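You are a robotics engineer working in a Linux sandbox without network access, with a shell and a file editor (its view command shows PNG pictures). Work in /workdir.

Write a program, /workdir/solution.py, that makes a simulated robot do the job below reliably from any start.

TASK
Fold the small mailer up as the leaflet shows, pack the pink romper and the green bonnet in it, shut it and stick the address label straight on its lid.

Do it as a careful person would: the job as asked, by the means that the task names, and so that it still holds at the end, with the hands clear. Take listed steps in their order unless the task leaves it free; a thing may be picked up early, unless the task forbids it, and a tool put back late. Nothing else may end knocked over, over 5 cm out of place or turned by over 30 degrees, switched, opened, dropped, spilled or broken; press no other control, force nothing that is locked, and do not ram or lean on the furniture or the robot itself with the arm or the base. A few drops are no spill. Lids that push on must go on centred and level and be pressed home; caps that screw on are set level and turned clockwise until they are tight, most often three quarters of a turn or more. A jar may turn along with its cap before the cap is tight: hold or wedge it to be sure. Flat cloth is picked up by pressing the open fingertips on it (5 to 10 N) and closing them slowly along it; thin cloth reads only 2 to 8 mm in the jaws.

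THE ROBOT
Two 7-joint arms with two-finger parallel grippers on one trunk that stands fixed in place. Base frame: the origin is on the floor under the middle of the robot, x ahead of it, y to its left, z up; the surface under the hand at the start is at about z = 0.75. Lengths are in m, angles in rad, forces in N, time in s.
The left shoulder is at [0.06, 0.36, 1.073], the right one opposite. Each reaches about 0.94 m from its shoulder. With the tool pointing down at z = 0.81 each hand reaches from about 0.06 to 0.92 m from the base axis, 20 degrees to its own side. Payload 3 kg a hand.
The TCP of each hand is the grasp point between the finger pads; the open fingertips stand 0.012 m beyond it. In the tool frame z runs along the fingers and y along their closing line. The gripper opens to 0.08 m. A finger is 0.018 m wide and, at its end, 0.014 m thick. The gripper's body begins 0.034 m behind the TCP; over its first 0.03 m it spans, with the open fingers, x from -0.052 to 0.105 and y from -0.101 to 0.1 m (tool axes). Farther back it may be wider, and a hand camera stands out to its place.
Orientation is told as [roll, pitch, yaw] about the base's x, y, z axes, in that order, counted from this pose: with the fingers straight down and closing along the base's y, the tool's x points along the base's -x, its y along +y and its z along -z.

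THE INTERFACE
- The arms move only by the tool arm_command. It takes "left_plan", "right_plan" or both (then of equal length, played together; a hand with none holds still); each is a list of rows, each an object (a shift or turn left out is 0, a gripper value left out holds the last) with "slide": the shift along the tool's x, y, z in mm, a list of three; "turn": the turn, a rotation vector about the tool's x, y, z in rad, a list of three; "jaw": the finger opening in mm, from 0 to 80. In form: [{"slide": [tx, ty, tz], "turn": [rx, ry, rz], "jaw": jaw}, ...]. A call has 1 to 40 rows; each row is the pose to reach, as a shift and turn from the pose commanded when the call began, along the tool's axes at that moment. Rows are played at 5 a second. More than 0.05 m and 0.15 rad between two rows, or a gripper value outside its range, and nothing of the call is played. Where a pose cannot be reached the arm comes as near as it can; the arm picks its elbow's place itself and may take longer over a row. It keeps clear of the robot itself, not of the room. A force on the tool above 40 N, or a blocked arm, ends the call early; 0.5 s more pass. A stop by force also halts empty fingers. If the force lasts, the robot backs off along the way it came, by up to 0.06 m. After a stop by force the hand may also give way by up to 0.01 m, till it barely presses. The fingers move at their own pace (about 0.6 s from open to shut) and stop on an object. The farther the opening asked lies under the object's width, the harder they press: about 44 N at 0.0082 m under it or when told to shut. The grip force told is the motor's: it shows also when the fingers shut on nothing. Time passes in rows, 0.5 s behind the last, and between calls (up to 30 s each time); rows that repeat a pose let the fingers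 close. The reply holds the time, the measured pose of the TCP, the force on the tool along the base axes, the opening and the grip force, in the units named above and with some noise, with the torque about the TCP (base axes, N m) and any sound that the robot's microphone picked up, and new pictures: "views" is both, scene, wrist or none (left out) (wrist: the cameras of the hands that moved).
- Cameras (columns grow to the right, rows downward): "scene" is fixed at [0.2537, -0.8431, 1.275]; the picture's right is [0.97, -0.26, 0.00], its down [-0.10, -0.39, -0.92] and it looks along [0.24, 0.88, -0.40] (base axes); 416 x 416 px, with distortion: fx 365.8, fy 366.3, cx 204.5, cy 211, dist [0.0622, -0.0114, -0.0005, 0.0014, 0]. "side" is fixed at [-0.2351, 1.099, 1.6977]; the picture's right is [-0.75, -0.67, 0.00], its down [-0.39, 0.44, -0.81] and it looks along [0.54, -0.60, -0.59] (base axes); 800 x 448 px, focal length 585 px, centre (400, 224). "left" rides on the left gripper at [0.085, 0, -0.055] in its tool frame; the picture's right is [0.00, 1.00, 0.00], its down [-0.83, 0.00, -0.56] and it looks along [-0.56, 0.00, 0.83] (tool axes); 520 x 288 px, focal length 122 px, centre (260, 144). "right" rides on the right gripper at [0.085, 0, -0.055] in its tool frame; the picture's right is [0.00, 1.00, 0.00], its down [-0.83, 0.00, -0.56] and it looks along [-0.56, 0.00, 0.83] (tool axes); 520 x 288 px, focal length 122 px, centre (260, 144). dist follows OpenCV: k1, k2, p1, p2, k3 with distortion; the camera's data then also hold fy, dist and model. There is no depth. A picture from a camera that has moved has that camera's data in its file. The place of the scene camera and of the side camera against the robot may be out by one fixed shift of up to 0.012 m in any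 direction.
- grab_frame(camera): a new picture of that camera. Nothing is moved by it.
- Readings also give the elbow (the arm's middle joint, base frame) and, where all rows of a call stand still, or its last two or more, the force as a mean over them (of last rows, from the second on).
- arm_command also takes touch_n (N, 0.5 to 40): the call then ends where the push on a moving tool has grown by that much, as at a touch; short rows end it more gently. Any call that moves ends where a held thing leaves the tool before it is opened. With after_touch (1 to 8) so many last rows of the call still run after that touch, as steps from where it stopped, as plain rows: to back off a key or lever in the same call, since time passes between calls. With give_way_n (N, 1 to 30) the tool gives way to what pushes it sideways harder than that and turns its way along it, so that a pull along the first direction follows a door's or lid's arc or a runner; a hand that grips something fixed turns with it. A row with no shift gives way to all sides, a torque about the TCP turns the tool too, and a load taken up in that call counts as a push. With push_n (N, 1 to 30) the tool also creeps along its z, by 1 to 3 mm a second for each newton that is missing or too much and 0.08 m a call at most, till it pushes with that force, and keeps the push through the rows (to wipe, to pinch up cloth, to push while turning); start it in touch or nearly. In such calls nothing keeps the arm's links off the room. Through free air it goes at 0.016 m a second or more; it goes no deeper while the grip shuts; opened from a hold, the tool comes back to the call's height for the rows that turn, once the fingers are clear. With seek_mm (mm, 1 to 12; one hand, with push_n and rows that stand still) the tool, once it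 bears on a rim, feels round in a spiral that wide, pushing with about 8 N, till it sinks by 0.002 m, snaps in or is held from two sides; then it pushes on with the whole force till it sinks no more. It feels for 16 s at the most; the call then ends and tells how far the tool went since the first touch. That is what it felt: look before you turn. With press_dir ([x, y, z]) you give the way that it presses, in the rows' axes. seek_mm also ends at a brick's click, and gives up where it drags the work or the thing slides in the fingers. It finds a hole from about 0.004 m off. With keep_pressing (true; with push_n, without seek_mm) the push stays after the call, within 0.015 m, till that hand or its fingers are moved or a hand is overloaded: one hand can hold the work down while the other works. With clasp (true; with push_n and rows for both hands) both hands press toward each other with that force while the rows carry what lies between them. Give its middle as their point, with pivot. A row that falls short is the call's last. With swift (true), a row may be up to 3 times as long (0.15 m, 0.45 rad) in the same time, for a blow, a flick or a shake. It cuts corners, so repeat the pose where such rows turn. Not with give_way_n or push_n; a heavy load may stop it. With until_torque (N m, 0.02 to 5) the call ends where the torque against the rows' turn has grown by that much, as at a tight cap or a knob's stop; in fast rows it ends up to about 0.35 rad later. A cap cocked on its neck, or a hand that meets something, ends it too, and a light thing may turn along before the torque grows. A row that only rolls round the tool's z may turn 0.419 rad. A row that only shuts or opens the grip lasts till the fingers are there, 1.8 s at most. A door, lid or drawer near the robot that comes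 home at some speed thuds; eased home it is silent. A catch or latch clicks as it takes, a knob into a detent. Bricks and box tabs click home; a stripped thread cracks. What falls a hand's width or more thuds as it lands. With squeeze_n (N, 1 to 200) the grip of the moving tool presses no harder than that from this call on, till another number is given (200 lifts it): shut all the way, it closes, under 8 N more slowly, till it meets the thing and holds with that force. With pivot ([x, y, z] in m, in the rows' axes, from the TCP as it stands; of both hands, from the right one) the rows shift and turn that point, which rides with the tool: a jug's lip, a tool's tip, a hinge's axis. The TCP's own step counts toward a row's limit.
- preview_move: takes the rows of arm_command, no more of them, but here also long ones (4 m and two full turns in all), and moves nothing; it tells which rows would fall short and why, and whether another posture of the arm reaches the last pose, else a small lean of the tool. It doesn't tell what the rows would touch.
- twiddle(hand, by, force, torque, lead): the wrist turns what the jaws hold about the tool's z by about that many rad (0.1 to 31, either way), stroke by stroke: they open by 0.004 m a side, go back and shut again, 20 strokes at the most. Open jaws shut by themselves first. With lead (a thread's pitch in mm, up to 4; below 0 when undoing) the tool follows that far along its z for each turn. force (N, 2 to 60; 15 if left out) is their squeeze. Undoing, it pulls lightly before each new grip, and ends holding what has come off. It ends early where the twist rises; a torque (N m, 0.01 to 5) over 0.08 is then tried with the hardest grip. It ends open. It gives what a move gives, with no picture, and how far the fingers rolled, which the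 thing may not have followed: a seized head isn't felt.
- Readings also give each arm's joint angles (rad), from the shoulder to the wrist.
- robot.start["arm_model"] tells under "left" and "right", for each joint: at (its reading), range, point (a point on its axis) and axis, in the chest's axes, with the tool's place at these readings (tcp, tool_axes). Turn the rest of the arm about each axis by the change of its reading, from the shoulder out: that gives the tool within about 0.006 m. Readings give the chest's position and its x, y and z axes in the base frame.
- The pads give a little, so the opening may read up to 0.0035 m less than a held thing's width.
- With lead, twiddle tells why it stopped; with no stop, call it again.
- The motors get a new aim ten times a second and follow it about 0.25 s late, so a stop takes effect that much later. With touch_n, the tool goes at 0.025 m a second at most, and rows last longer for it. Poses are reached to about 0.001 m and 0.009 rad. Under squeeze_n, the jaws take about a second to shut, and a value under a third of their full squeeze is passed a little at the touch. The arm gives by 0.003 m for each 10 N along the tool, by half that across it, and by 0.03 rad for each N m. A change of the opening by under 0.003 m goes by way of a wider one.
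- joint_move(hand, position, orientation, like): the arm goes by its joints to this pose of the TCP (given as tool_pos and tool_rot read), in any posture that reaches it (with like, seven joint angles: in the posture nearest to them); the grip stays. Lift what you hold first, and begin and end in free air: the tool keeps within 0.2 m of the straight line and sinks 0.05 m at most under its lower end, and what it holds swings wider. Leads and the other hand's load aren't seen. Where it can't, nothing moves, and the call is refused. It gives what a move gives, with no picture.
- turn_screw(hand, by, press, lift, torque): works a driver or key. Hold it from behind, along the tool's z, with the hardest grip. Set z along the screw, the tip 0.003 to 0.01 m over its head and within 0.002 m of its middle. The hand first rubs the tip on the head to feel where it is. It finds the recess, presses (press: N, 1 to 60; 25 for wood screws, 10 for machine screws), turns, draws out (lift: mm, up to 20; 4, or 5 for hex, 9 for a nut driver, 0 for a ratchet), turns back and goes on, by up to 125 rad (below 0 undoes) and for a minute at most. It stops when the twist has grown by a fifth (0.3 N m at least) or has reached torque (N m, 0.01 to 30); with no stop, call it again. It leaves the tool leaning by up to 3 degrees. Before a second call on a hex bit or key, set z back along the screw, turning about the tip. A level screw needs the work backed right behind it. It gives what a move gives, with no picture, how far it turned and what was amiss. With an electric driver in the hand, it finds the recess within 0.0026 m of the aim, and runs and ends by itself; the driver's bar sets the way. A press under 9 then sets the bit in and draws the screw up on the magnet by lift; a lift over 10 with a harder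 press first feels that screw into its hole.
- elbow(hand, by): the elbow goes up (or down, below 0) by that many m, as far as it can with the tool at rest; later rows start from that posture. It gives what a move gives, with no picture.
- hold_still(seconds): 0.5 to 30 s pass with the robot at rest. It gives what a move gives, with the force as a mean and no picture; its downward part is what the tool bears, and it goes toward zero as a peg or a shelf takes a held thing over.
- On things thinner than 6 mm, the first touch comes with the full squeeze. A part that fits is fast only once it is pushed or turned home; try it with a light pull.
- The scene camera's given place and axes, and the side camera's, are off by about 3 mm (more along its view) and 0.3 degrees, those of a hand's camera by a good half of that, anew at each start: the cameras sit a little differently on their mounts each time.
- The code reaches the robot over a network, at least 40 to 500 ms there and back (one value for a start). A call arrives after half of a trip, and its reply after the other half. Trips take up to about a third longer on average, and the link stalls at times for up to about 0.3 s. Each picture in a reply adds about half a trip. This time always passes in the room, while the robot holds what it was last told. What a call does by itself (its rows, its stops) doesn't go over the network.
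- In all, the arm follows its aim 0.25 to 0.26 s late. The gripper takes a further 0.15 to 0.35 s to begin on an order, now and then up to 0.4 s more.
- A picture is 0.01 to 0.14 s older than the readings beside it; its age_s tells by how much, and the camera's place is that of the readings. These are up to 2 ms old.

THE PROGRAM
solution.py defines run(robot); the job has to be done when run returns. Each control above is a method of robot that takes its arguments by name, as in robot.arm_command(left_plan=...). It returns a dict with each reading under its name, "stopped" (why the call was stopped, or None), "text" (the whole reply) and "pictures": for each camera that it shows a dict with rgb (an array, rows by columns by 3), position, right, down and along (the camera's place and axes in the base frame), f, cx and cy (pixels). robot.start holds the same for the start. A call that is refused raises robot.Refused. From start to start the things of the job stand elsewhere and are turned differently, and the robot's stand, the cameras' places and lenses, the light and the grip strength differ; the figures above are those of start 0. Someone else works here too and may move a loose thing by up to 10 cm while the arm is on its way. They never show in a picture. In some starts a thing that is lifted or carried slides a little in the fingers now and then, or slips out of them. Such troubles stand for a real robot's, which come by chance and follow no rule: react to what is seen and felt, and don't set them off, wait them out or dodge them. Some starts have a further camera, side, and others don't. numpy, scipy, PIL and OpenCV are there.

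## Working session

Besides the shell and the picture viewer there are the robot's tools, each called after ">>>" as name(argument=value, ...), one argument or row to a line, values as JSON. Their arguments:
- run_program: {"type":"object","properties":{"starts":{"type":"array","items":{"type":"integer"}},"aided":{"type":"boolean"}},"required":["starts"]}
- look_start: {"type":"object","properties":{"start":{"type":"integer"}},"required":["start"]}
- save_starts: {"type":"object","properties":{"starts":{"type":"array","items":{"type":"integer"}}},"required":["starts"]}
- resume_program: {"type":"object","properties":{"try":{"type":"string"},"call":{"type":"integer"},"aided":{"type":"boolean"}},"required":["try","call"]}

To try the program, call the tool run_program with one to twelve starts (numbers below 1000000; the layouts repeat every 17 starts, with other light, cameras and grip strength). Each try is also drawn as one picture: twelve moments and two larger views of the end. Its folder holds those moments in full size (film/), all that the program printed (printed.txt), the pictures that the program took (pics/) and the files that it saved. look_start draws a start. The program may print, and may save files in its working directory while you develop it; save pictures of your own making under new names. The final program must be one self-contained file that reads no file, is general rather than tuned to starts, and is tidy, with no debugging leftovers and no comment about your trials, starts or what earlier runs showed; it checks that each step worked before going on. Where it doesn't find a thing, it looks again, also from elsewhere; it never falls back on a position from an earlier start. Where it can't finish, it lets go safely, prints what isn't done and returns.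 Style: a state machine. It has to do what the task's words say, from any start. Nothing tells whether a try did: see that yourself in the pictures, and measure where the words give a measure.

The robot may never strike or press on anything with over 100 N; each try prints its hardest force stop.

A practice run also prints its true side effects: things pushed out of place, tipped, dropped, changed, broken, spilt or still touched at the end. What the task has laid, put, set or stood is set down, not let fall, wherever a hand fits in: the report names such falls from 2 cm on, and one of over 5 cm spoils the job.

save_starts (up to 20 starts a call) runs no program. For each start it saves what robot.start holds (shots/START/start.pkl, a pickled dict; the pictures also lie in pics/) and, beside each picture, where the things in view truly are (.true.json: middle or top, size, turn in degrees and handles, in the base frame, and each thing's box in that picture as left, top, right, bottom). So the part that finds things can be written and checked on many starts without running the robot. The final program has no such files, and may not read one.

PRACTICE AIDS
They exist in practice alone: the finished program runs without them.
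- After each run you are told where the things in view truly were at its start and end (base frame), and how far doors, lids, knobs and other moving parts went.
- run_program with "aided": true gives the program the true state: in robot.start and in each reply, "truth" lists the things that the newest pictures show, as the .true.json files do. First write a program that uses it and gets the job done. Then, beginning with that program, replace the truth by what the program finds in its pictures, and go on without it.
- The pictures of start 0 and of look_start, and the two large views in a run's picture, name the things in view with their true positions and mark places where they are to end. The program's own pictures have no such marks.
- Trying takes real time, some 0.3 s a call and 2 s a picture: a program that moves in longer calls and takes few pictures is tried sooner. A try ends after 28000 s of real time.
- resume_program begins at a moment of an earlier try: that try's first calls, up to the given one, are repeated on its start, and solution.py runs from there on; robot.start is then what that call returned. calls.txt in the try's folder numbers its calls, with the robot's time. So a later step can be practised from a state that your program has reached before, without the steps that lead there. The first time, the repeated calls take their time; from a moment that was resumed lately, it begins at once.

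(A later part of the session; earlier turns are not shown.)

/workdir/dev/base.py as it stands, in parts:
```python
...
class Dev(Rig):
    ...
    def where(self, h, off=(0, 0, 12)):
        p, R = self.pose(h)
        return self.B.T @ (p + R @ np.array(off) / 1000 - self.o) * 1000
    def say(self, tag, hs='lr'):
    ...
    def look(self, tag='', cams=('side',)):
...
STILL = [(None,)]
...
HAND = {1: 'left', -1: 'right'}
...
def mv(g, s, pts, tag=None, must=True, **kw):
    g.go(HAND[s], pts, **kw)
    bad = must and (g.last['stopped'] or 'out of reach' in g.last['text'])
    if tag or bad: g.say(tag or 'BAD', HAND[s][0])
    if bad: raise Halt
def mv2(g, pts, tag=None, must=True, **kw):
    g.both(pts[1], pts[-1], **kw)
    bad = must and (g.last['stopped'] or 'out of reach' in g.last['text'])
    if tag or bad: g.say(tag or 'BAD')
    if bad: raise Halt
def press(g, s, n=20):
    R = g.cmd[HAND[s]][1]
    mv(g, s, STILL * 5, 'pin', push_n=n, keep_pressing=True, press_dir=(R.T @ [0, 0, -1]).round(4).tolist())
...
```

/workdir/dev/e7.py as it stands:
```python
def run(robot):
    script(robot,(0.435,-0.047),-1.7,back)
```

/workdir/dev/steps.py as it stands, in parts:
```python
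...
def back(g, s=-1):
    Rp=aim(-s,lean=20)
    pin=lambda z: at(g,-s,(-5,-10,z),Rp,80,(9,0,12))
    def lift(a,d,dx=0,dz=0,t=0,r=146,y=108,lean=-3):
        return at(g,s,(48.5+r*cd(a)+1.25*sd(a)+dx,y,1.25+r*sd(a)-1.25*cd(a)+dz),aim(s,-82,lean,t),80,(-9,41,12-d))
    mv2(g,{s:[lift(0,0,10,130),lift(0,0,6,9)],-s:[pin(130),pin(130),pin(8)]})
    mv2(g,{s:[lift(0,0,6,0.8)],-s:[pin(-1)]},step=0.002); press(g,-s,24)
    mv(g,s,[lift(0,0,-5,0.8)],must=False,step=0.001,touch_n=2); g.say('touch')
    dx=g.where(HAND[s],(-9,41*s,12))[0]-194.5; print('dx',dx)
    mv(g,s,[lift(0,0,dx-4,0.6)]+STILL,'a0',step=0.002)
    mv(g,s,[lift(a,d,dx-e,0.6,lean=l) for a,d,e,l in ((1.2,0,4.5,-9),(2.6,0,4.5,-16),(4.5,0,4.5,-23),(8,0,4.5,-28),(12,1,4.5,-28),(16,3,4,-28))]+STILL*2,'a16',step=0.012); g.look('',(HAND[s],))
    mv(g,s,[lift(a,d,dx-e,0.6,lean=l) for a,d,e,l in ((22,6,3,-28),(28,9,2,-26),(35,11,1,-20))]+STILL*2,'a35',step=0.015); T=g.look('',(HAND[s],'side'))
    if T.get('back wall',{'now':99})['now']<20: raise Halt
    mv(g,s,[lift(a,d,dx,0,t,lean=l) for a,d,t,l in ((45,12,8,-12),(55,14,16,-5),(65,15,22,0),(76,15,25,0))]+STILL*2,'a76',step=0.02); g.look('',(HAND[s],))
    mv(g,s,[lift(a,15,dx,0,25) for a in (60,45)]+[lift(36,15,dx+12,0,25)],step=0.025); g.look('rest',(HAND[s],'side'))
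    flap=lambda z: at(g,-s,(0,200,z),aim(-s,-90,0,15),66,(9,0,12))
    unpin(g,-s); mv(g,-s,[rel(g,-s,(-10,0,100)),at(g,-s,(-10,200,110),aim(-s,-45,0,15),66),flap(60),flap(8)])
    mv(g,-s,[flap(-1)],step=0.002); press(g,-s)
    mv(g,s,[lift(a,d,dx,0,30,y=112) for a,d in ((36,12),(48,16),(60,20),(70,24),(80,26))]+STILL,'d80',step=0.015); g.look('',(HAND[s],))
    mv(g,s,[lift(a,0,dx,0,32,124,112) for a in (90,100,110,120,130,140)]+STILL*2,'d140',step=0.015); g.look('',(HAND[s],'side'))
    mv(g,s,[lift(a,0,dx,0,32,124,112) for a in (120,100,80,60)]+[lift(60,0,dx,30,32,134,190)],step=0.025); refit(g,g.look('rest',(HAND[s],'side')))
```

>>> resume_program(
  try="021_start9",
  call=51,
  aided=true,
)

```text
start 9: the program ran to its end; ended at 160 s after 13 calls; force stops 0; side effects: order box is still touched; picture: runs/022_start9/film.png
truly, at the start (base frame, m): small mailer middle [0.488, -0.049, 0.751], turned -91.0 degrees; pink romper middle [0.526, 0.274, 0.758], turned 7.0 degrees; small mailer inside top [0.492, -0.049, 0.753], turned -91.0 degrees; green bonnet middle [0.495, 0.393, 0.759], turned 9.0 degrees; address label middle [0.458, -0.452, 0.825], turned -81.0 degrees; small mailer left inner wall middle [0.492, 0.158, 0.751], turned to -0.0 degrees (shut 90.0, open 0.0); small mailer left wall top middle [0.491, 0.123, 0.751], turned to -0.0 degrees (shut 90.0, open 0.0); small mailer left outer wall middle [0.49, 0.087, 0.751], turned to -0.0 degrees (shut 90.0, open 0.0); small mailer left back ear middle [0.57, 0.071, 0.751], turned to 0.0 degrees (shut 90.0, open 0.0); small mailer right back ear middle [0.565, -0.171, 0.751], turned to 0.0 degrees (shut 90.0, open 0.0); small mailer right lid wing middle [0.646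, -0.167, 0.751], turned to 0.0 degrees (shut 90.0, open 0.0); small mailer left front ear middle [0.411, 0.074, 0.751], turned to -0.0 degrees (shut 90.0, open 0.0); small mailer right wall top middle [0.485, -0.221, 0.751], turned to -0.0 degrees (shut 90.0, open 0.0); small mailer right inner wall middle [0.484, -0.256, 0.751], turned to -0.0 degrees (shut 90.0, open 0.0); small mailer right outer wall middle [0.485, -0.185, 0.751], turned to -0.0 degrees (shut 90.0, open 0.0); small mailer left lid wing middle [0.65, 0.064, 0.751], turned to 0.0 degrees (shut 90.0, open 0.0)
truly, at the end (base frame, m): small mailer middle [0.436, -0.047, 0.751], turned -92.0 degrees; pink romper middle [0.526, 0.274, 0.758], turned 7.0 degrees; small mailer inside top [0.44, -0.047, 0.753], turned -92.0 degrees; green bonnet middle [0.495, 0.393, 0.759], turned 9.0 degrees; address label middle [0.458, -0.452, 0.825], turned -81.0 degrees; small mailer front wall middle [0.383, -0.046, 0.783], turned to 81.2 degrees (shut 90.0, open 0.0); small mailer back wall middle [0.517, -0.05, 0.751], turned to 0.0 degrees (shut 90.0, open 0.0); small mailer right lid wing middle [0.593, -0.167, 0.752], turned to 0.3 degrees (shut 90.0, open 0.0); small mailer right back ear middle [0.512, -0.171, 0.752], turned to 0.1 degrees (shut 90.0, open 0.0); small mailer right front ear middle [0.379, -0.167, 0.782], turned to -1.2 degrees (shut 90.0, open 0.0); small mailer right outer wall middle [0.432, -0.183, 0.752], turned to 0.1 degrees (shut 90.0, open 0.0); small mailer left front ear middle [0.386, 0.075, 0.782], turned to -1.2 degrees (shut 90.0, open 0.0); small mailer left outer wall middle [0.44, 0.089, 0.751], turned to 0.0 degrees (shut 90.0, open 0.0); small mailer lid middle [0.597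, -0.052, 0.752], turned to 0.1 degrees (shut 90.0, open 0.0); small mailer left back ear middle [0.519, 0.071, 0.752], turned to 0.0 degrees (shut 90.0, open 0.0); small mailer right wall top middle [0.431, -0.219, 0.752], turned to -0.1 degrees (shut 90.0, open 0.0)
truly, parts that move: small mailer left inner wall turns from 90 (shut) to 0 (open) degrees: -0 at the start, -0 to -0 on the way, 0 at the end; small mailer left wall top turns from 90 (shut) to 0 (open) degrees: -0 at the start, -0 to -0 on the way, -0 at the end; small mailer left outer wall turns from 90 (shut) to 0 (open) degrees: -0 at the start, -0 to -0 on the way, 0 at the end; small mailer left back ear turns from 90 (shut) to 0 (open) degrees: 0 at the start, 0 to 0 on the way, 0 at the end; small mailer right back ear turns from 90 (shut) to 0 (open) degrees: 0 at the start, 0 to 0.1 on the way, 0.1 at the end; small mailer right lid wing turns from 90 (shut) to 0 (open) degrees: 0 at the start, 0 to 0.3 on the way, 0.3 at the end; small mailer left front ear turns from 90 (shut) to 0 (open) degrees: -0 at the start, -1.3 to -0 on the way, -1.2 at the end; small mailer right wall top turns from 90 (shut) to 0 (open) degrees: -0 at the start, -0.1 to -0 on the way, -0.1 at the end
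pin t=151 l(3.6 -9.8 6.0) F(-5.9 4.2 24.4) w79.7 g0
touch t=153 l(3.7 -9.8 6.0) F(-5.4 4.4 24.7) w79.7 g0 r(155.4 -112.0 3.6) F(1.8 -0.5 0.3) w79.8 g1 STOP row 6 (right hand): the force on the tool changed by as much as was asked; the commanded pose now lies on the row's lin
dx 2.6579287909668494
a0 t=154 r(155.0 -111.3 4.3) F(9.7 -1.5 0.1) w79.8 g1
a16 t=156 r(149.9 -110.5 58.2) F(-0.4 0.2 0.4) w79.7 g0
  LOOK  fw=81 lfe=-1 rfe=-1 box[1.0, 0.0, 1.0] yaw-2 tilt0
a35 t=159 r(127.0 -111.4 88.7) F(0.5 0.0 0.2) w79.7 g0
  LOOK  fw=81 lfe=-1 rfe=-1 box[1.0, 0.0, 1.0] yaw-2 tilt0
halted
  LOOK  fw=81 lfe=-1 rfe=-1 box[1.0, 0.0, 1.0] yaw-2 tilt0
FRAME [ 0.435 -0.047] -1.7
```

```bash
cd /workdir && grep -A30 '## a0' runs/022_start9/log.txt | grep -E "right_tool|right_wrist" | head -4
python3 - <<'EOF'
s=open('dev/steps.py').read()
a=s.index("    mv2(g,{s:[lift(0,0,6,0.8)],-s:[pin(-1)]}"); b=s.index("    flap=lambda z")
s=s[:a]+'''    mv2(g,{s:[lift(0,0,6,0.8)],-s:[pin(-1)]},step=0.002); press(g,-s,24)
    mv(g,s,[lift(0,0,-5,0.5)],must=False,step=0.001,touch_n=2); g.say('touch')
    dx=g.where(HAND[s],(-9,41*s,12))[0]-194.5; print('dx',dx)
    mv(g,s,[lift(0,0,dx+1.5,0.5),lift(0,0,dx+1.5,-2)]+STILL,'down',step=0.002)
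    mv(g,s,[lift(0,0,dx-4.5,-2)]+STILL*2,'a0',step=0.002)
    for a in (1,3,6,10,15,22,30,40,52,64,75):
        mv(g,s,[lift(a,0,dx,0,max(0,a-40)*0.6,r=142)]+STILL*2,'a%d'%a,step=0.01); print('    ',g.where(HAND[s],(-9,41*s,12)).round(1),g.last[HAND[s]+'_tool_rot'])
        if a in (3,10,30,75): T=g.look('',(HAND[s],))
        if a<35 and np.linalg.norm(g.last[HAND[s]+'_wrist_force'])<1.5: raise Halt
    mv(g,s,[lift(60,0,dx,0,20,r=150),lift(45,0,dx,0,20,r=158),lift(30,15,dx+15,0,25)],step=0.025); T=g.look('rest',(HAND[s],'side'))
'''+s[b:]
s=s.replace("y=108,lean=-3","y=108,lean=-2")
open('dev/steps.py','w').write(s)
EOF
cat dev/base.py dev/steps.py dev/e7.py > solution.py
```

```text
right_tool_pos: [0.5872, -0.1629, 0.7663]
right_tool_rot: [0.047, 0.0, 1.395]
right_wrist_force: [9.7, -1.8, 0.1]
right_wrist_torque: [-0.02, -0.14, -0.09]
```

>>> resume_program(
  try="021_start9",
  call=51,
  aided=true,
)

```text
start 9: the program ran to its end; ended at 167 s after 17 calls; force stops 0; side effects: order box is still touched; picture: runs/023_start9/film.png
truly, at the start (base frame, m): small mailer middle [0.488, -0.049, 0.751], turned -91.0 degrees; pink romper middle [0.526, 0.274, 0.758], turned 7.0 degrees; small mailer inside top [0.492, -0.049, 0.753], turned -91.0 degrees; green bonnet middle [0.495, 0.393, 0.759], turned 9.0 degrees; address label middle [0.458, -0.452, 0.825], turned -81.0 degrees; small mailer left inner wall middle [0.492, 0.158, 0.751], turned to -0.0 degrees (shut 90.0, open 0.0); small mailer left wall top middle [0.491, 0.123, 0.751], turned to -0.0 degrees (shut 90.0, open 0.0); small mailer left outer wall middle [0.49, 0.087, 0.751], turned to -0.0 degrees (shut 90.0, open 0.0); small mailer left back ear middle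 [0.57, 0.071, 0.751], turned to 0.0 degrees (shut 90.0, open 0.0); small mailer right back ear middle [0.565, -0.171, 0.751], turned to 0.0 degrees (shut 90.0, open 0.0); small mailer right lid wing middle [0.646, -0.167, 0.751], turned to 0.0 degrees (shut 90.0, open 0.0); small mailer left front ear middle [0.411, 0.074, 0.751], turned to -0.0 degrees (shut 90.0, open 0.0); small mailer right wall top middle [0.485, -0.221, 0.751], turned to -0.0 degrees (shut 90.0, open 0.0); small mailer right inner wall middle [0.484, -0.256, 0.751], turned to -0.0 degrees (shut 90.0, open 0.0); small mailer right outer wall middle [0.485, -0.185, 0.751], turned to -0.0 degrees (shut 90.0, open 0.0); small mailer left lid wing middle [0.65, 0.064, 0.751], turned to 0.0 degrees (shut 90.0, open 0.0)
truly, at the end (base frame, m): small mailer middle [0.435, -0.047, 0.751], turned -92.0 degrees; pink romper middle [0.526, 0.274, 0.758], turned 7.0 degrees; small mailer inside top [0.439, -0.047, 0.753], turned -92.0 degrees; green bonnet middle [0.495, 0.393, 0.759], turned 9.0 degrees; address label middle [0.458, -0.452, 0.825], turned -81.0 degrees; small mailer front wall middle [0.382, -0.046, 0.783], turned to 81.2 degrees (shut 90.0, open 0.0); small mailer right lid wing middle [0.591, -0.168, 0.753], turned to 0.7 degrees (shut 90.0, open 0.0); small mailer back wall middle [0.516, -0.05, 0.752], turned to 0.9 degrees (shut 90.0, open 0.0); small mailer right back ear middle [0.51, -0.171, 0.752], turned to 0.0 degrees (shut 90.0, open 0.0); small mailer right front ear middle [0.377, -0.167, 0.782], turned to -1.2 degrees (shut 90.0, open 0.0); small mailer right outer wall middle [0.431, -0.183, 0.752], turned to 0.1 degrees (shut 90.0, open 0.0); small mailer lid middle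 [0.595, -0.053, 0.752], turned to -1.3 degrees (shut 90.0, open 0.0); small mailer left front ear middle [0.385, 0.075, 0.782], turned to -1.2 degrees (shut 90.0, open 0.0); small mailer left outer wall middle [0.44, 0.089, 0.752], turned to 0.0 degrees (shut 90.0, open 0.0); small mailer left back ear middle [0.519, 0.071, 0.752], turned to 0.0 degrees (shut 90.0, open 0.0); small mailer tuck flap middle [0.671, -0.055, 0.752], turned to -0.1 degrees (shut 90.0, open 0.0)
truly, parts that move: small mailer left inner wall turns from 90 (shut) to 0 (open) degrees: -0 at the start, -0 to -0 on the way, 0 at the end; small mailer left wall top turns from 90 (shut) to 0 (open) degrees: -0 at the start, -0 to -0 on the way, -0 at the end; small mailer left outer wall turns from 90 (shut) to 0 (open) degrees: -0 at the start, -0 to -0 on the way, 0 at the end; small mailer left back ear turns from 90 (shut) to 0 (open) degrees: 0 at the start, 0 to 0 on the way, 0 at the end; small mailer right back ear turns from 90 (shut) to 0 (open) degrees: 0 at the start, 0 to 0.1 on the way, 0 at the end; small mailer right lid wing turns from 90 (shut) to 0 (open) degrees: 0 at the start, 0 to 5.3 on the way, 0.7 at the end; small mailer left front ear turns from 90 (shut) to 0 (open) degrees: -0 at the start, -1.3 to -0 on the way, -1.2 at the end; small mailer right wall top turns from 90 (shut) to 0 (open) degrees: -0 at the start, -0.1 to -0 on the way, -0.1 at the end
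pin t=151 l(2.8 -9.7 6.0) F(-5.8 2.6 24.8) w79.7 g0
touch t=153 l(2.9 -9.7 6.0) F(-5.0 2.1 24.6) w79.7 g0 r(154.6 -111.5 3.4) F(1.3 0.2 -0.8) w79.8 g0 STOP row 7 (right hand): the force on the tool changed by as much as was asked; the commanded pose now lies on the row's lin
dx 1.8955804796124198
down t=155 r(155.7 -110.9 1.9) F(-3.7 -3.2 6.4) w79.7 g0
a0 t=156 r(154.3 -110.9 2.1) F(10.1 -1.4 2.0) w80.2 g0
a1 t=158 r(154.2 -111.4 4.4) F(8.6 -0.2 0.5) w80.2 g1
     [ 196.  -108.3    3.1] [0.032, 0.002, 1.4]
a3 t=159 r(153.9 -111.5 9.0) F(8.7 -0.2 -0.7) w80.2 g1
     [ 195.7 -108.3    7.7] [0.032, 0.004, 1.4]
  LOOK  bw=2 fw=81 lfe=-1 l=1 rfe=-1 rlw=1 box[0.0, 0.0, 1.0] yaw-2 tilt0
a6 t=161 r(152.7 -112.0 17.0) F(9.0 0.8 1.6) w80.2 g0
     [ 194.6 -108.8   15.8] [0.03, 0.002, 1.4]
a10 t=162 r(151.3 -111.9 26.7) F(7.3 -0.6 1.0) w80.2 g0
     [ 193.1 -108.8   25.4] [0.032, 0.003, 1.4]
  LOOK  bw=7 fw=81 lfe=-1 l=5 rfe=-1 rlw=3 box[0.0, 0.0, 1.0] yaw-2 tilt0
a15 t=164 r(148.5 -111.9 39.0) F(9.2 -1.6 0.2) w80.2 g1
     [ 190.4 -108.9   37.7] [0.03, 0.004, 1.398]
a22 t=166 r(140.3 -111.6 54.0) F(-0.7 0.1 0.5) w80.1 g0
     [ 182.1 -108.4   52.3] [0.04, 0.005, 1.401]
halted
  LOOK  bw=1 fw=81 lfe=-1 l=-1 rfe=-1 rlw=1 box[0.0, 0.0, 1.0] yaw-2 tilt0
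FRAME [ 0.435 -0.047] -1.7
```

```bash
cd /workdir && ls && cat dev/base.py && cat dev/steps.py && cat dev/e7.py
```

```text
clear.py
dev
mont.py
pics
runs
shots
solution.py
start0
t1.py
v
vis.py
import math
import numpy as np
import cv2
from scipy.spatial.transform import Rotation as Rot, Slerp

DOWN = np.diag([-1.0, 1.0, -1.0])

def rot(axis, deg):
    a = np.asarray({'x': (1, 0, 0), 'y': (0, 1, 0), 'z': (0, 0, 1)}[axis] if isinstance(axis, str) else axis, float)
    return Rot.from_rotvec(a / np.linalg.norm(a) * math.radians(deg)).as_matrix()

class Rig:
    def __init__(self, robot):
        self.robot = robot
        self.last = robot.start
        self.cmd = {}
        self.jaw = {}
        for h in ('left', 'right'):
            self.sync(h)
            self.jaw[h] = min(80.0, self.last[h + '_width'] * 1000)
    def pose(self, h):
        return np.array(self.last[h + '_tool_pos']), Rot.from_euler('xyz', self.last[h + '_tool_rot']).as_matrix() @ DOWN
    def sync(self, h):
        self.cmd[h] = self.pose(h)
    def path(self, h, pts, step=0.045, turn=0.14):
        """pts: list of (p,R,jaw) -> dense list"""
        p0, R0 = self.cmd[h]; j0 = self.jaw[h]
        out = []
        for w in pts:
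            p, R, j = (list(w) + [None, None])[:3]
            p = p0 if p is None else np.asarray(p, float)
            R = R0 if R is None else R
            j = j0 if j is None else j
            rv = Rot.from_matrix(R0.T @ R).as_rotvec()
            n = max(1, math.ceil(np.linalg.norm(p - p0) / step - 1e-6), math.ceil(np.linalg.norm(rv) / turn - 1e-6))
            for k in range(1, n + 1):
                out.append((p0 + (p - p0) * k / n, R0 @ Rot.from_rotvec(rv * k / n).as_matrix(), j))
            p0, R0, j0 = p, R, j
        return out
    def play(self, paths, views=None, **kw):
        n = max(len(p) for p in paths.values())
        paths = {h: p + [p[-1]] * (n - len(p)) for h, p in paths.items()}
        for a in range(0, n, 40):
            args = dict(kw)
            for h, p in paths.items():
                p0, R0 = self.cmd[h]
                args[h + '_plan'] = [{'slide': (R0.T @ (q - p0) * 1000).round(3).tolist(),
                                      'turn': Rot.from_matrix(R0.T @ R).as_rotvec().round(5).tolist(), 'jaw': float(j)} for q, R, j in p[a:a + 40]]
            if views and a + 40 >= n: args['views'] = views
            self.last = self.robot.arm_command(**args)
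            for h, p in paths.items():
                q, R, j = p[a:a + 40][-1]
                self.cmd[h] = (q, R); self.jaw[h] = j
                short = h + ' hand out of reach' in self.last['text']
                if short: print('SHORT', [l for l in self.last['text'].split('\n') if 'reach' in l])
                if short or 'push_n' in kw or 'give_way_n' in kw: self.sync(h)
            if self.last['stopped']:
                for h in self.cmd: self.sync(h)
            if self.last['stopped'] or 'out of reach' in self.last['text']: break
        return self.last
    def go(self, h, pts, step=0.045, turn=0.14, **kw):
        return self.play({h: self.path(h, pts, step, turn)}, **kw)
    def both(self, lp, rp, step=0.045, turn=0.14, **kw):
        return self.play({'left': self.path('left', lp, step, turn), 'right': self.path('right', rp, step, turn)}, **kw)

def tool(yaw=0.0, pitch=0.0, roll=0.0):
    return rot('z', yaw) @ rot('y', pitch) @ rot('x', roll) @ DOWN

class Dev(Rig):
    """development helpers (aided)"""
    def truth(self):
        return {t['name'].replace('small mailer ', ''): t for t in self.last.get('truth', [])}
    def frame(self, o=None, yaw=None):
        T = self.truth()
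        if o is None:
            o = T['small mailer']['centre']; yaw = T['small mailer']['yaw'] + 90
        self.o = np.array([o[0], o[1], 0.75]); self.B = rot('z', yaw)
    def P(self, x, y, z): return self.o + self.B @ np.array([x, y, z]) / 1000
    def tip(self, xyz, R, jaw=None, off=(0, 0, 12)):
        R = self.B @ R
        return (self.P(*xyz) - R @ np.array(off) / 1000, R, jaw)
    def where(self, h, off=(0, 0, 12)):
        p, R = self.pose(h)
        return self.B.T @ (p + R @ np.array(off) / 1000 - self.o) * 1000
    def say(self, tag, hs='lr'):
        hs = [h for h in ('left', 'right') if h[0] in hs]
        open('log.txt', 'a').write('## %s\n%s\n' % (tag, self.last['text']))
        s = '%s t=%.0f' % (tag, self.last['t'])
        for h in hs:
            s += ' %s(%.1f %.1f %.1f) F(%.1f %.1f %.1f) w%.1f g%.0f' % (h[0], *self.where(h), *(self.B.T @ self.last[h + '_wrist_force']), self.last[h + '_width'] * 1000, self.last[h + '_finger_force'])
        if self.last['stopped']: s += ' STOP ' + str(self.last['stopped'])[11:130]
        for l in self.last['text'].split('\n'):
            if 'sound' in l or 'click' in l or 'heard' in l: s += ' | ' + l
        print(s)
    def look(self, tag='', cams=('side',)):
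        T = {}
        keep = self.last
        for c in cams:
            self.last = self.robot.grab_frame(camera=c); T.update(self.truth())
        self.last = keep
        ab = lambda n: ''.join(w[0] for w in n.split())
        s = ' '.join('%s=%.0f' % (ab(n), t['now']) for n, t in sorted(T.items()) if 'now' in t and n != 'front flap' and abs(t['now']) > 0.6)
        if 'small mailer' in T:
            m = T['small mailer']; s += ' box%s yaw%.0f tilt%d' % (np.round(self.B.T @ (np.array(m['centre']) - self.o) * 1000).tolist(), m['yaw'] + 90, m['tilt'])
        print('  LOOK', tag, s)
        return T

TRUE_NAME = {'small mailer': 'floor', 'front wall': 'front', 'back wall': 'back', 'lid': 'lid', 'tuck flap': 'tuck'}
for _s in ('left', 'right'):
    for _a, _b in (('front ear', 'front ear'), ('back ear', 'back ear'), ('lid wing', 'wing'), ('outer wall', 'outer'), ('wall top', 'top'), ('inner wall', 'inner')):
        TRUE_NAME[_s + ' ' + _a] = _s + ' ' + _b

def refit(g, T):
    """box pose from the true hinge pivots that ride on the floor"""
    ref = {'small mailer': (0, 0), 'front wall': (-48.5, 0), 'back wall': (48.5, 0), 'left outer wall': (0, 103.3), 'right outer wall': (0, -103.3)}
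    for s, k in (('left', 1), ('right', -1)):
        if abs(T.get(s + ' outer wall', {'now': 9})['now']) < 3: ref[s + ' wall top'] = (0, 168.3 * k); ref[s + ' inner wall'] = (0, 175.3 * k)
    A = np.array([ref[n] for n in ref if n in T], float); W = np.array([T[n].get('pivot', T[n]['centre'])[:2] for n in ref if n in T]) * 1000
    if len(A) == 0: print('refit: nothing seen'); return
    a, w = A - A.mean(0), W - W.mean(0)
    yaw = math.degrees(math.atan2((a[:, 0] * w[:, 1] - a[:, 1] * w[:, 0]).sum(), (a * w).sum())) if len(A) > 2 else T['small mailer']['yaw'] + 90
    g.frame((W.mean(0) - rot('z', yaw)[:2, :2] @ A.mean(0)) / 1000, yaw)
    print('  frame %.4f %.4f %.1f n=%d' % (g.o[0], g.o[1], yaw, len(A)))
STILL = [(None,)]

def moment(g, h, point, axis):
    """torque on the tool about a line of the box frame"""
    p, _ = g.pose(h)
    return float((np.array(g.last[h + '_wrist_torque']) + np.cross(p - g.P(*point), g.last[h + '_wrist_force'])) @ (g.B @ np.array(axis, float)))

sd = lambda a: math.sin(math.radians(a))
cd = lambda a: math.cos(math.radians(a))
HAND = {1: 'left', -1: 'right'}
class Halt(Exception): pass
def aim(s, yaw=0, lean=0, tilt=0):
    """lean: hand's top toward the robot; tilt: hand's top toward its own side"""
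    return rot('x', -s * tilt) @ rot('y', -lean) @ rot('z', s * yaw) @ DOWN
def at(g, s, xyz, R, jaw=None, off=(0, 0, 12)):
    return g.tip((xyz[0], s * xyz[1], xyz[2]), R, jaw, (off[0], s * off[1], off[2]))
def mv(g, s, pts, tag=None, must=True, **kw):
    g.go(HAND[s], pts, **kw)
    bad = must and (g.last['stopped'] or 'out of reach' in g.last['text'])
    if tag or bad: g.say(tag or 'BAD', HAND[s][0])
    if bad: raise Halt
def mv2(g, pts, tag=None, must=True, **kw):
    g.both(pts[1], pts[-1], **kw)
    bad = must and (g.last['stopped'] or 'out of reach' in g.last['text'])
    if tag or bad: g.say(tag or 'BAD')
    if bad: raise Halt
def press(g, s, n=20):
    R = g.cmd[HAND[s]][1]
    mv(g, s, STILL * 5, 'pin', push_n=n, keep_pressing=True, press_dir=(R.T @ [0, 0, -1]).round(4).tolist())
def unpin(g, s):
    mv(g, s, [rel(g, s, (0, 0, 16))] + STILL * 2); p = g.cmd[HAND[s]][0]; g.sync(HAND[s]); print('unpin off', np.round((g.cmd[HAND[s]][0] - p) * 1000, 1))
def rel(g, s, d, jaw=None):
    p, R = g.cmd[HAND[s]]
    return (p + g.B @ np.array([d[0], s * d[1], d[2]]) / 1000, R, jaw)
def script(robot, o, yaw, *steps):
    g = Dev(robot); g.frame(o, yaw)
    try:
        for f in steps: f(g)
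    except Halt: print('halted'); g.look('', ('side', 'left', 'right'))
    print('FRAME', g.o[:2].round(4), round(math.degrees(math.atan2(g.B[1, 0], g.B[0, 0])), 2))
def pull(g, d=55):
    two=lambda x,z: {s:[at(g,s,(x,205,z),aim(s),0)] for s in (1,-1)}
    mv2(g,two(62,120)); mv2(g,two(62,6),'low'); mv2(g,two(62,0),step=0.002)
    mv2(g,two(53-d,0),'pulled',step=0.004)
    mv2(g,{s:[rel(g,s,(4,0,2)),rel(g,s,(4,0,110),80)] for s in (1,-1)})
    refit(g,g.look('',('left','right')))

def front(g, s=1):
    refit(g,g.look('',('left','right')))
    Rp=aim(-s,lean=-22); Rq=aim(s,lean=22)
    pin=lambda z: at(g,-s,(8,50,z),Rp,80,(-9,0,12))
    def push(a,d,dx=0,dz=0):
        return at(g,s,(-48.5-65*cd(a)-1.25*sd(a)+dx,105,1.25+65*sd(a)-1.25*cd(a)+dz),Rq,80,(-9,0,12-d))
    mv2(g,{s:[push(0,16,-30,80),push(0,16,-10,20),push(0,16,-6)],-s:[pin(60),pin(6)]})
    mv(g,-s,[pin(0),pin(-2)],step=0.002); mv(g,-s,[rel(g,-s,(-3,0,0))]); press(g,-s,24)
    mv(g,s,[push(0,16,4)],must=False,step=0.001,touch_n=2); g.say('touch')
    dx=g.where(HAND[s],(-9,0,-4))[0]+113.5; print('dx',dx)
    for a,d,e in ((5,13,1.5),(12,11,1.5),(25,9,1.5),(45,8,0.5),(60,8,0)):
        mv(g,s,[push(a,d,dx+e)]+STILL*2,'a%d'%a,step=0.003)
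        if a in(12,45): T=g.look('',(HAND[s],))
        if a==45 and T['front wall']['now']<30: raise Halt
    face=lambda a,r=56: at(g,s,(-48.5-r*cd(a)-1.25*sd(a)+dx,105,1.25+r*sd(a)-1.25*cd(a)),Rq,80,(-9,0,12))
    mv(g,s,[face(75),face(90)]+STILL*2,'a90',step=0.008)
    mv(g,s,[face(103),face(115)]+STILL*2,'a115',step=0.008); g.look('',(HAND[s],))
    mv(g,s,[face(95),face(70),face(70,110)],step=0.02); 
    unpin(g,-s); mv2(g,{s:[rel(g,s,(0,60,50))],-s:[rel(g,-s,(0,0,120))]}); refit(g,g.look('free',(HAND[s],'side')))

def back(g, s=-1):
    Rp=aim(-s,lean=20)
    pin=lambda z: at(g,-s,(-5,-10,z),Rp,80,(9,0,12))
    def lift(a,d,dx=0,dz=0,t=0,r=146,y=108,lean=-2):
        return at(g,s,(48.5+r*cd(a)+1.25*sd(a)+dx,y,1.25+r*sd(a)-1.25*cd(a)+dz),aim(s,-82,lean,t),80,(-9,41,12-d))
    mv2(g,{s:[lift(0,0,10,130),lift(0,0,6,9)],-s:[pin(130),pin(130),pin(8)]})
    mv2(g,{s:[lift(0,0,6,0.8)],-s:[pin(-1)]},step=0.002); press(g,-s,24)
    mv(g,s,[lift(0,0,-5,0.5)],must=False,step=0.001,touch_n=2); g.say('touch')
    dx=g.where(HAND[s],(-9,41*s,12))[0]-194.5; print('dx',dx)
    mv(g,s,[lift(0,0,dx+1.5,0.5),lift(0,0,dx+1.5,-2)]+STILL,'down',step=0.002)
    mv(g,s,[lift(0,0,dx-4.5,-2)]+STILL*2,'a0',step=0.002)
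    for a in (1,3,6,10,15,22,30,40,52,64,75):
        mv(g,s,[lift(a,0,dx,0,max(0,a-40)*0.6,r=142)]+STILL*2,'a%d'%a,step=0.01); print('    ',g.where(HAND[s],(-9,41*s,12)).round(1),g.last[HAND[s]+'_tool_rot'])
        if a in (3,10,30,75): T=g.look('',(HAND[s],))
        if a<35 and np.linalg.norm(g.last[HAND[s]+'_wrist_force'])<1.5: raise Halt
    mv(g,s,[lift(60,0,dx,0,20,r=150),lift(45,0,dx,0,20,r=158),lift(30,15,dx+15,0,25)],step=0.025); T=g.look('rest',(HAND[s],'side'))
    flap=lambda z: at(g,-s,(0,200,z),aim(-s,-90,0,15),66,(9,0,12))
    unpin(g,-s); mv(g,-s,[rel(g,-s,(-10,0,100)),at(g,-s,(-10,200,110),aim(-s,-45,0,15),66),flap(60),flap(8)])
    mv(g,-s,[flap(-1)],step=0.002); press(g,-s)
    mv(g,s,[lift(a,d,dx,0,30,y=112) for a,d in ((36,12),(48,16),(60,20),(70,24),(80,26))]+STILL,'d80',step=0.015); g.look('',(HAND[s],))
    mv(g,s,[lift(a,0,dx,0,32,124,112) for a in (90,100,110,120,130,140)]+STILL*2,'d140',step=0.015); g.look('',(HAND[s],'side'))
    mv(g,s,[lift(a,0,dx,0,32,124,112) for a in (120,100,80,60)]+[lift(60,0,dx,30,32,134,190)],step=0.025); refit(g,g.look('rest',(HAND[s],'side')))
def run(robot):
    script(robot,(0.435,-0.047),-1.7,back)
```

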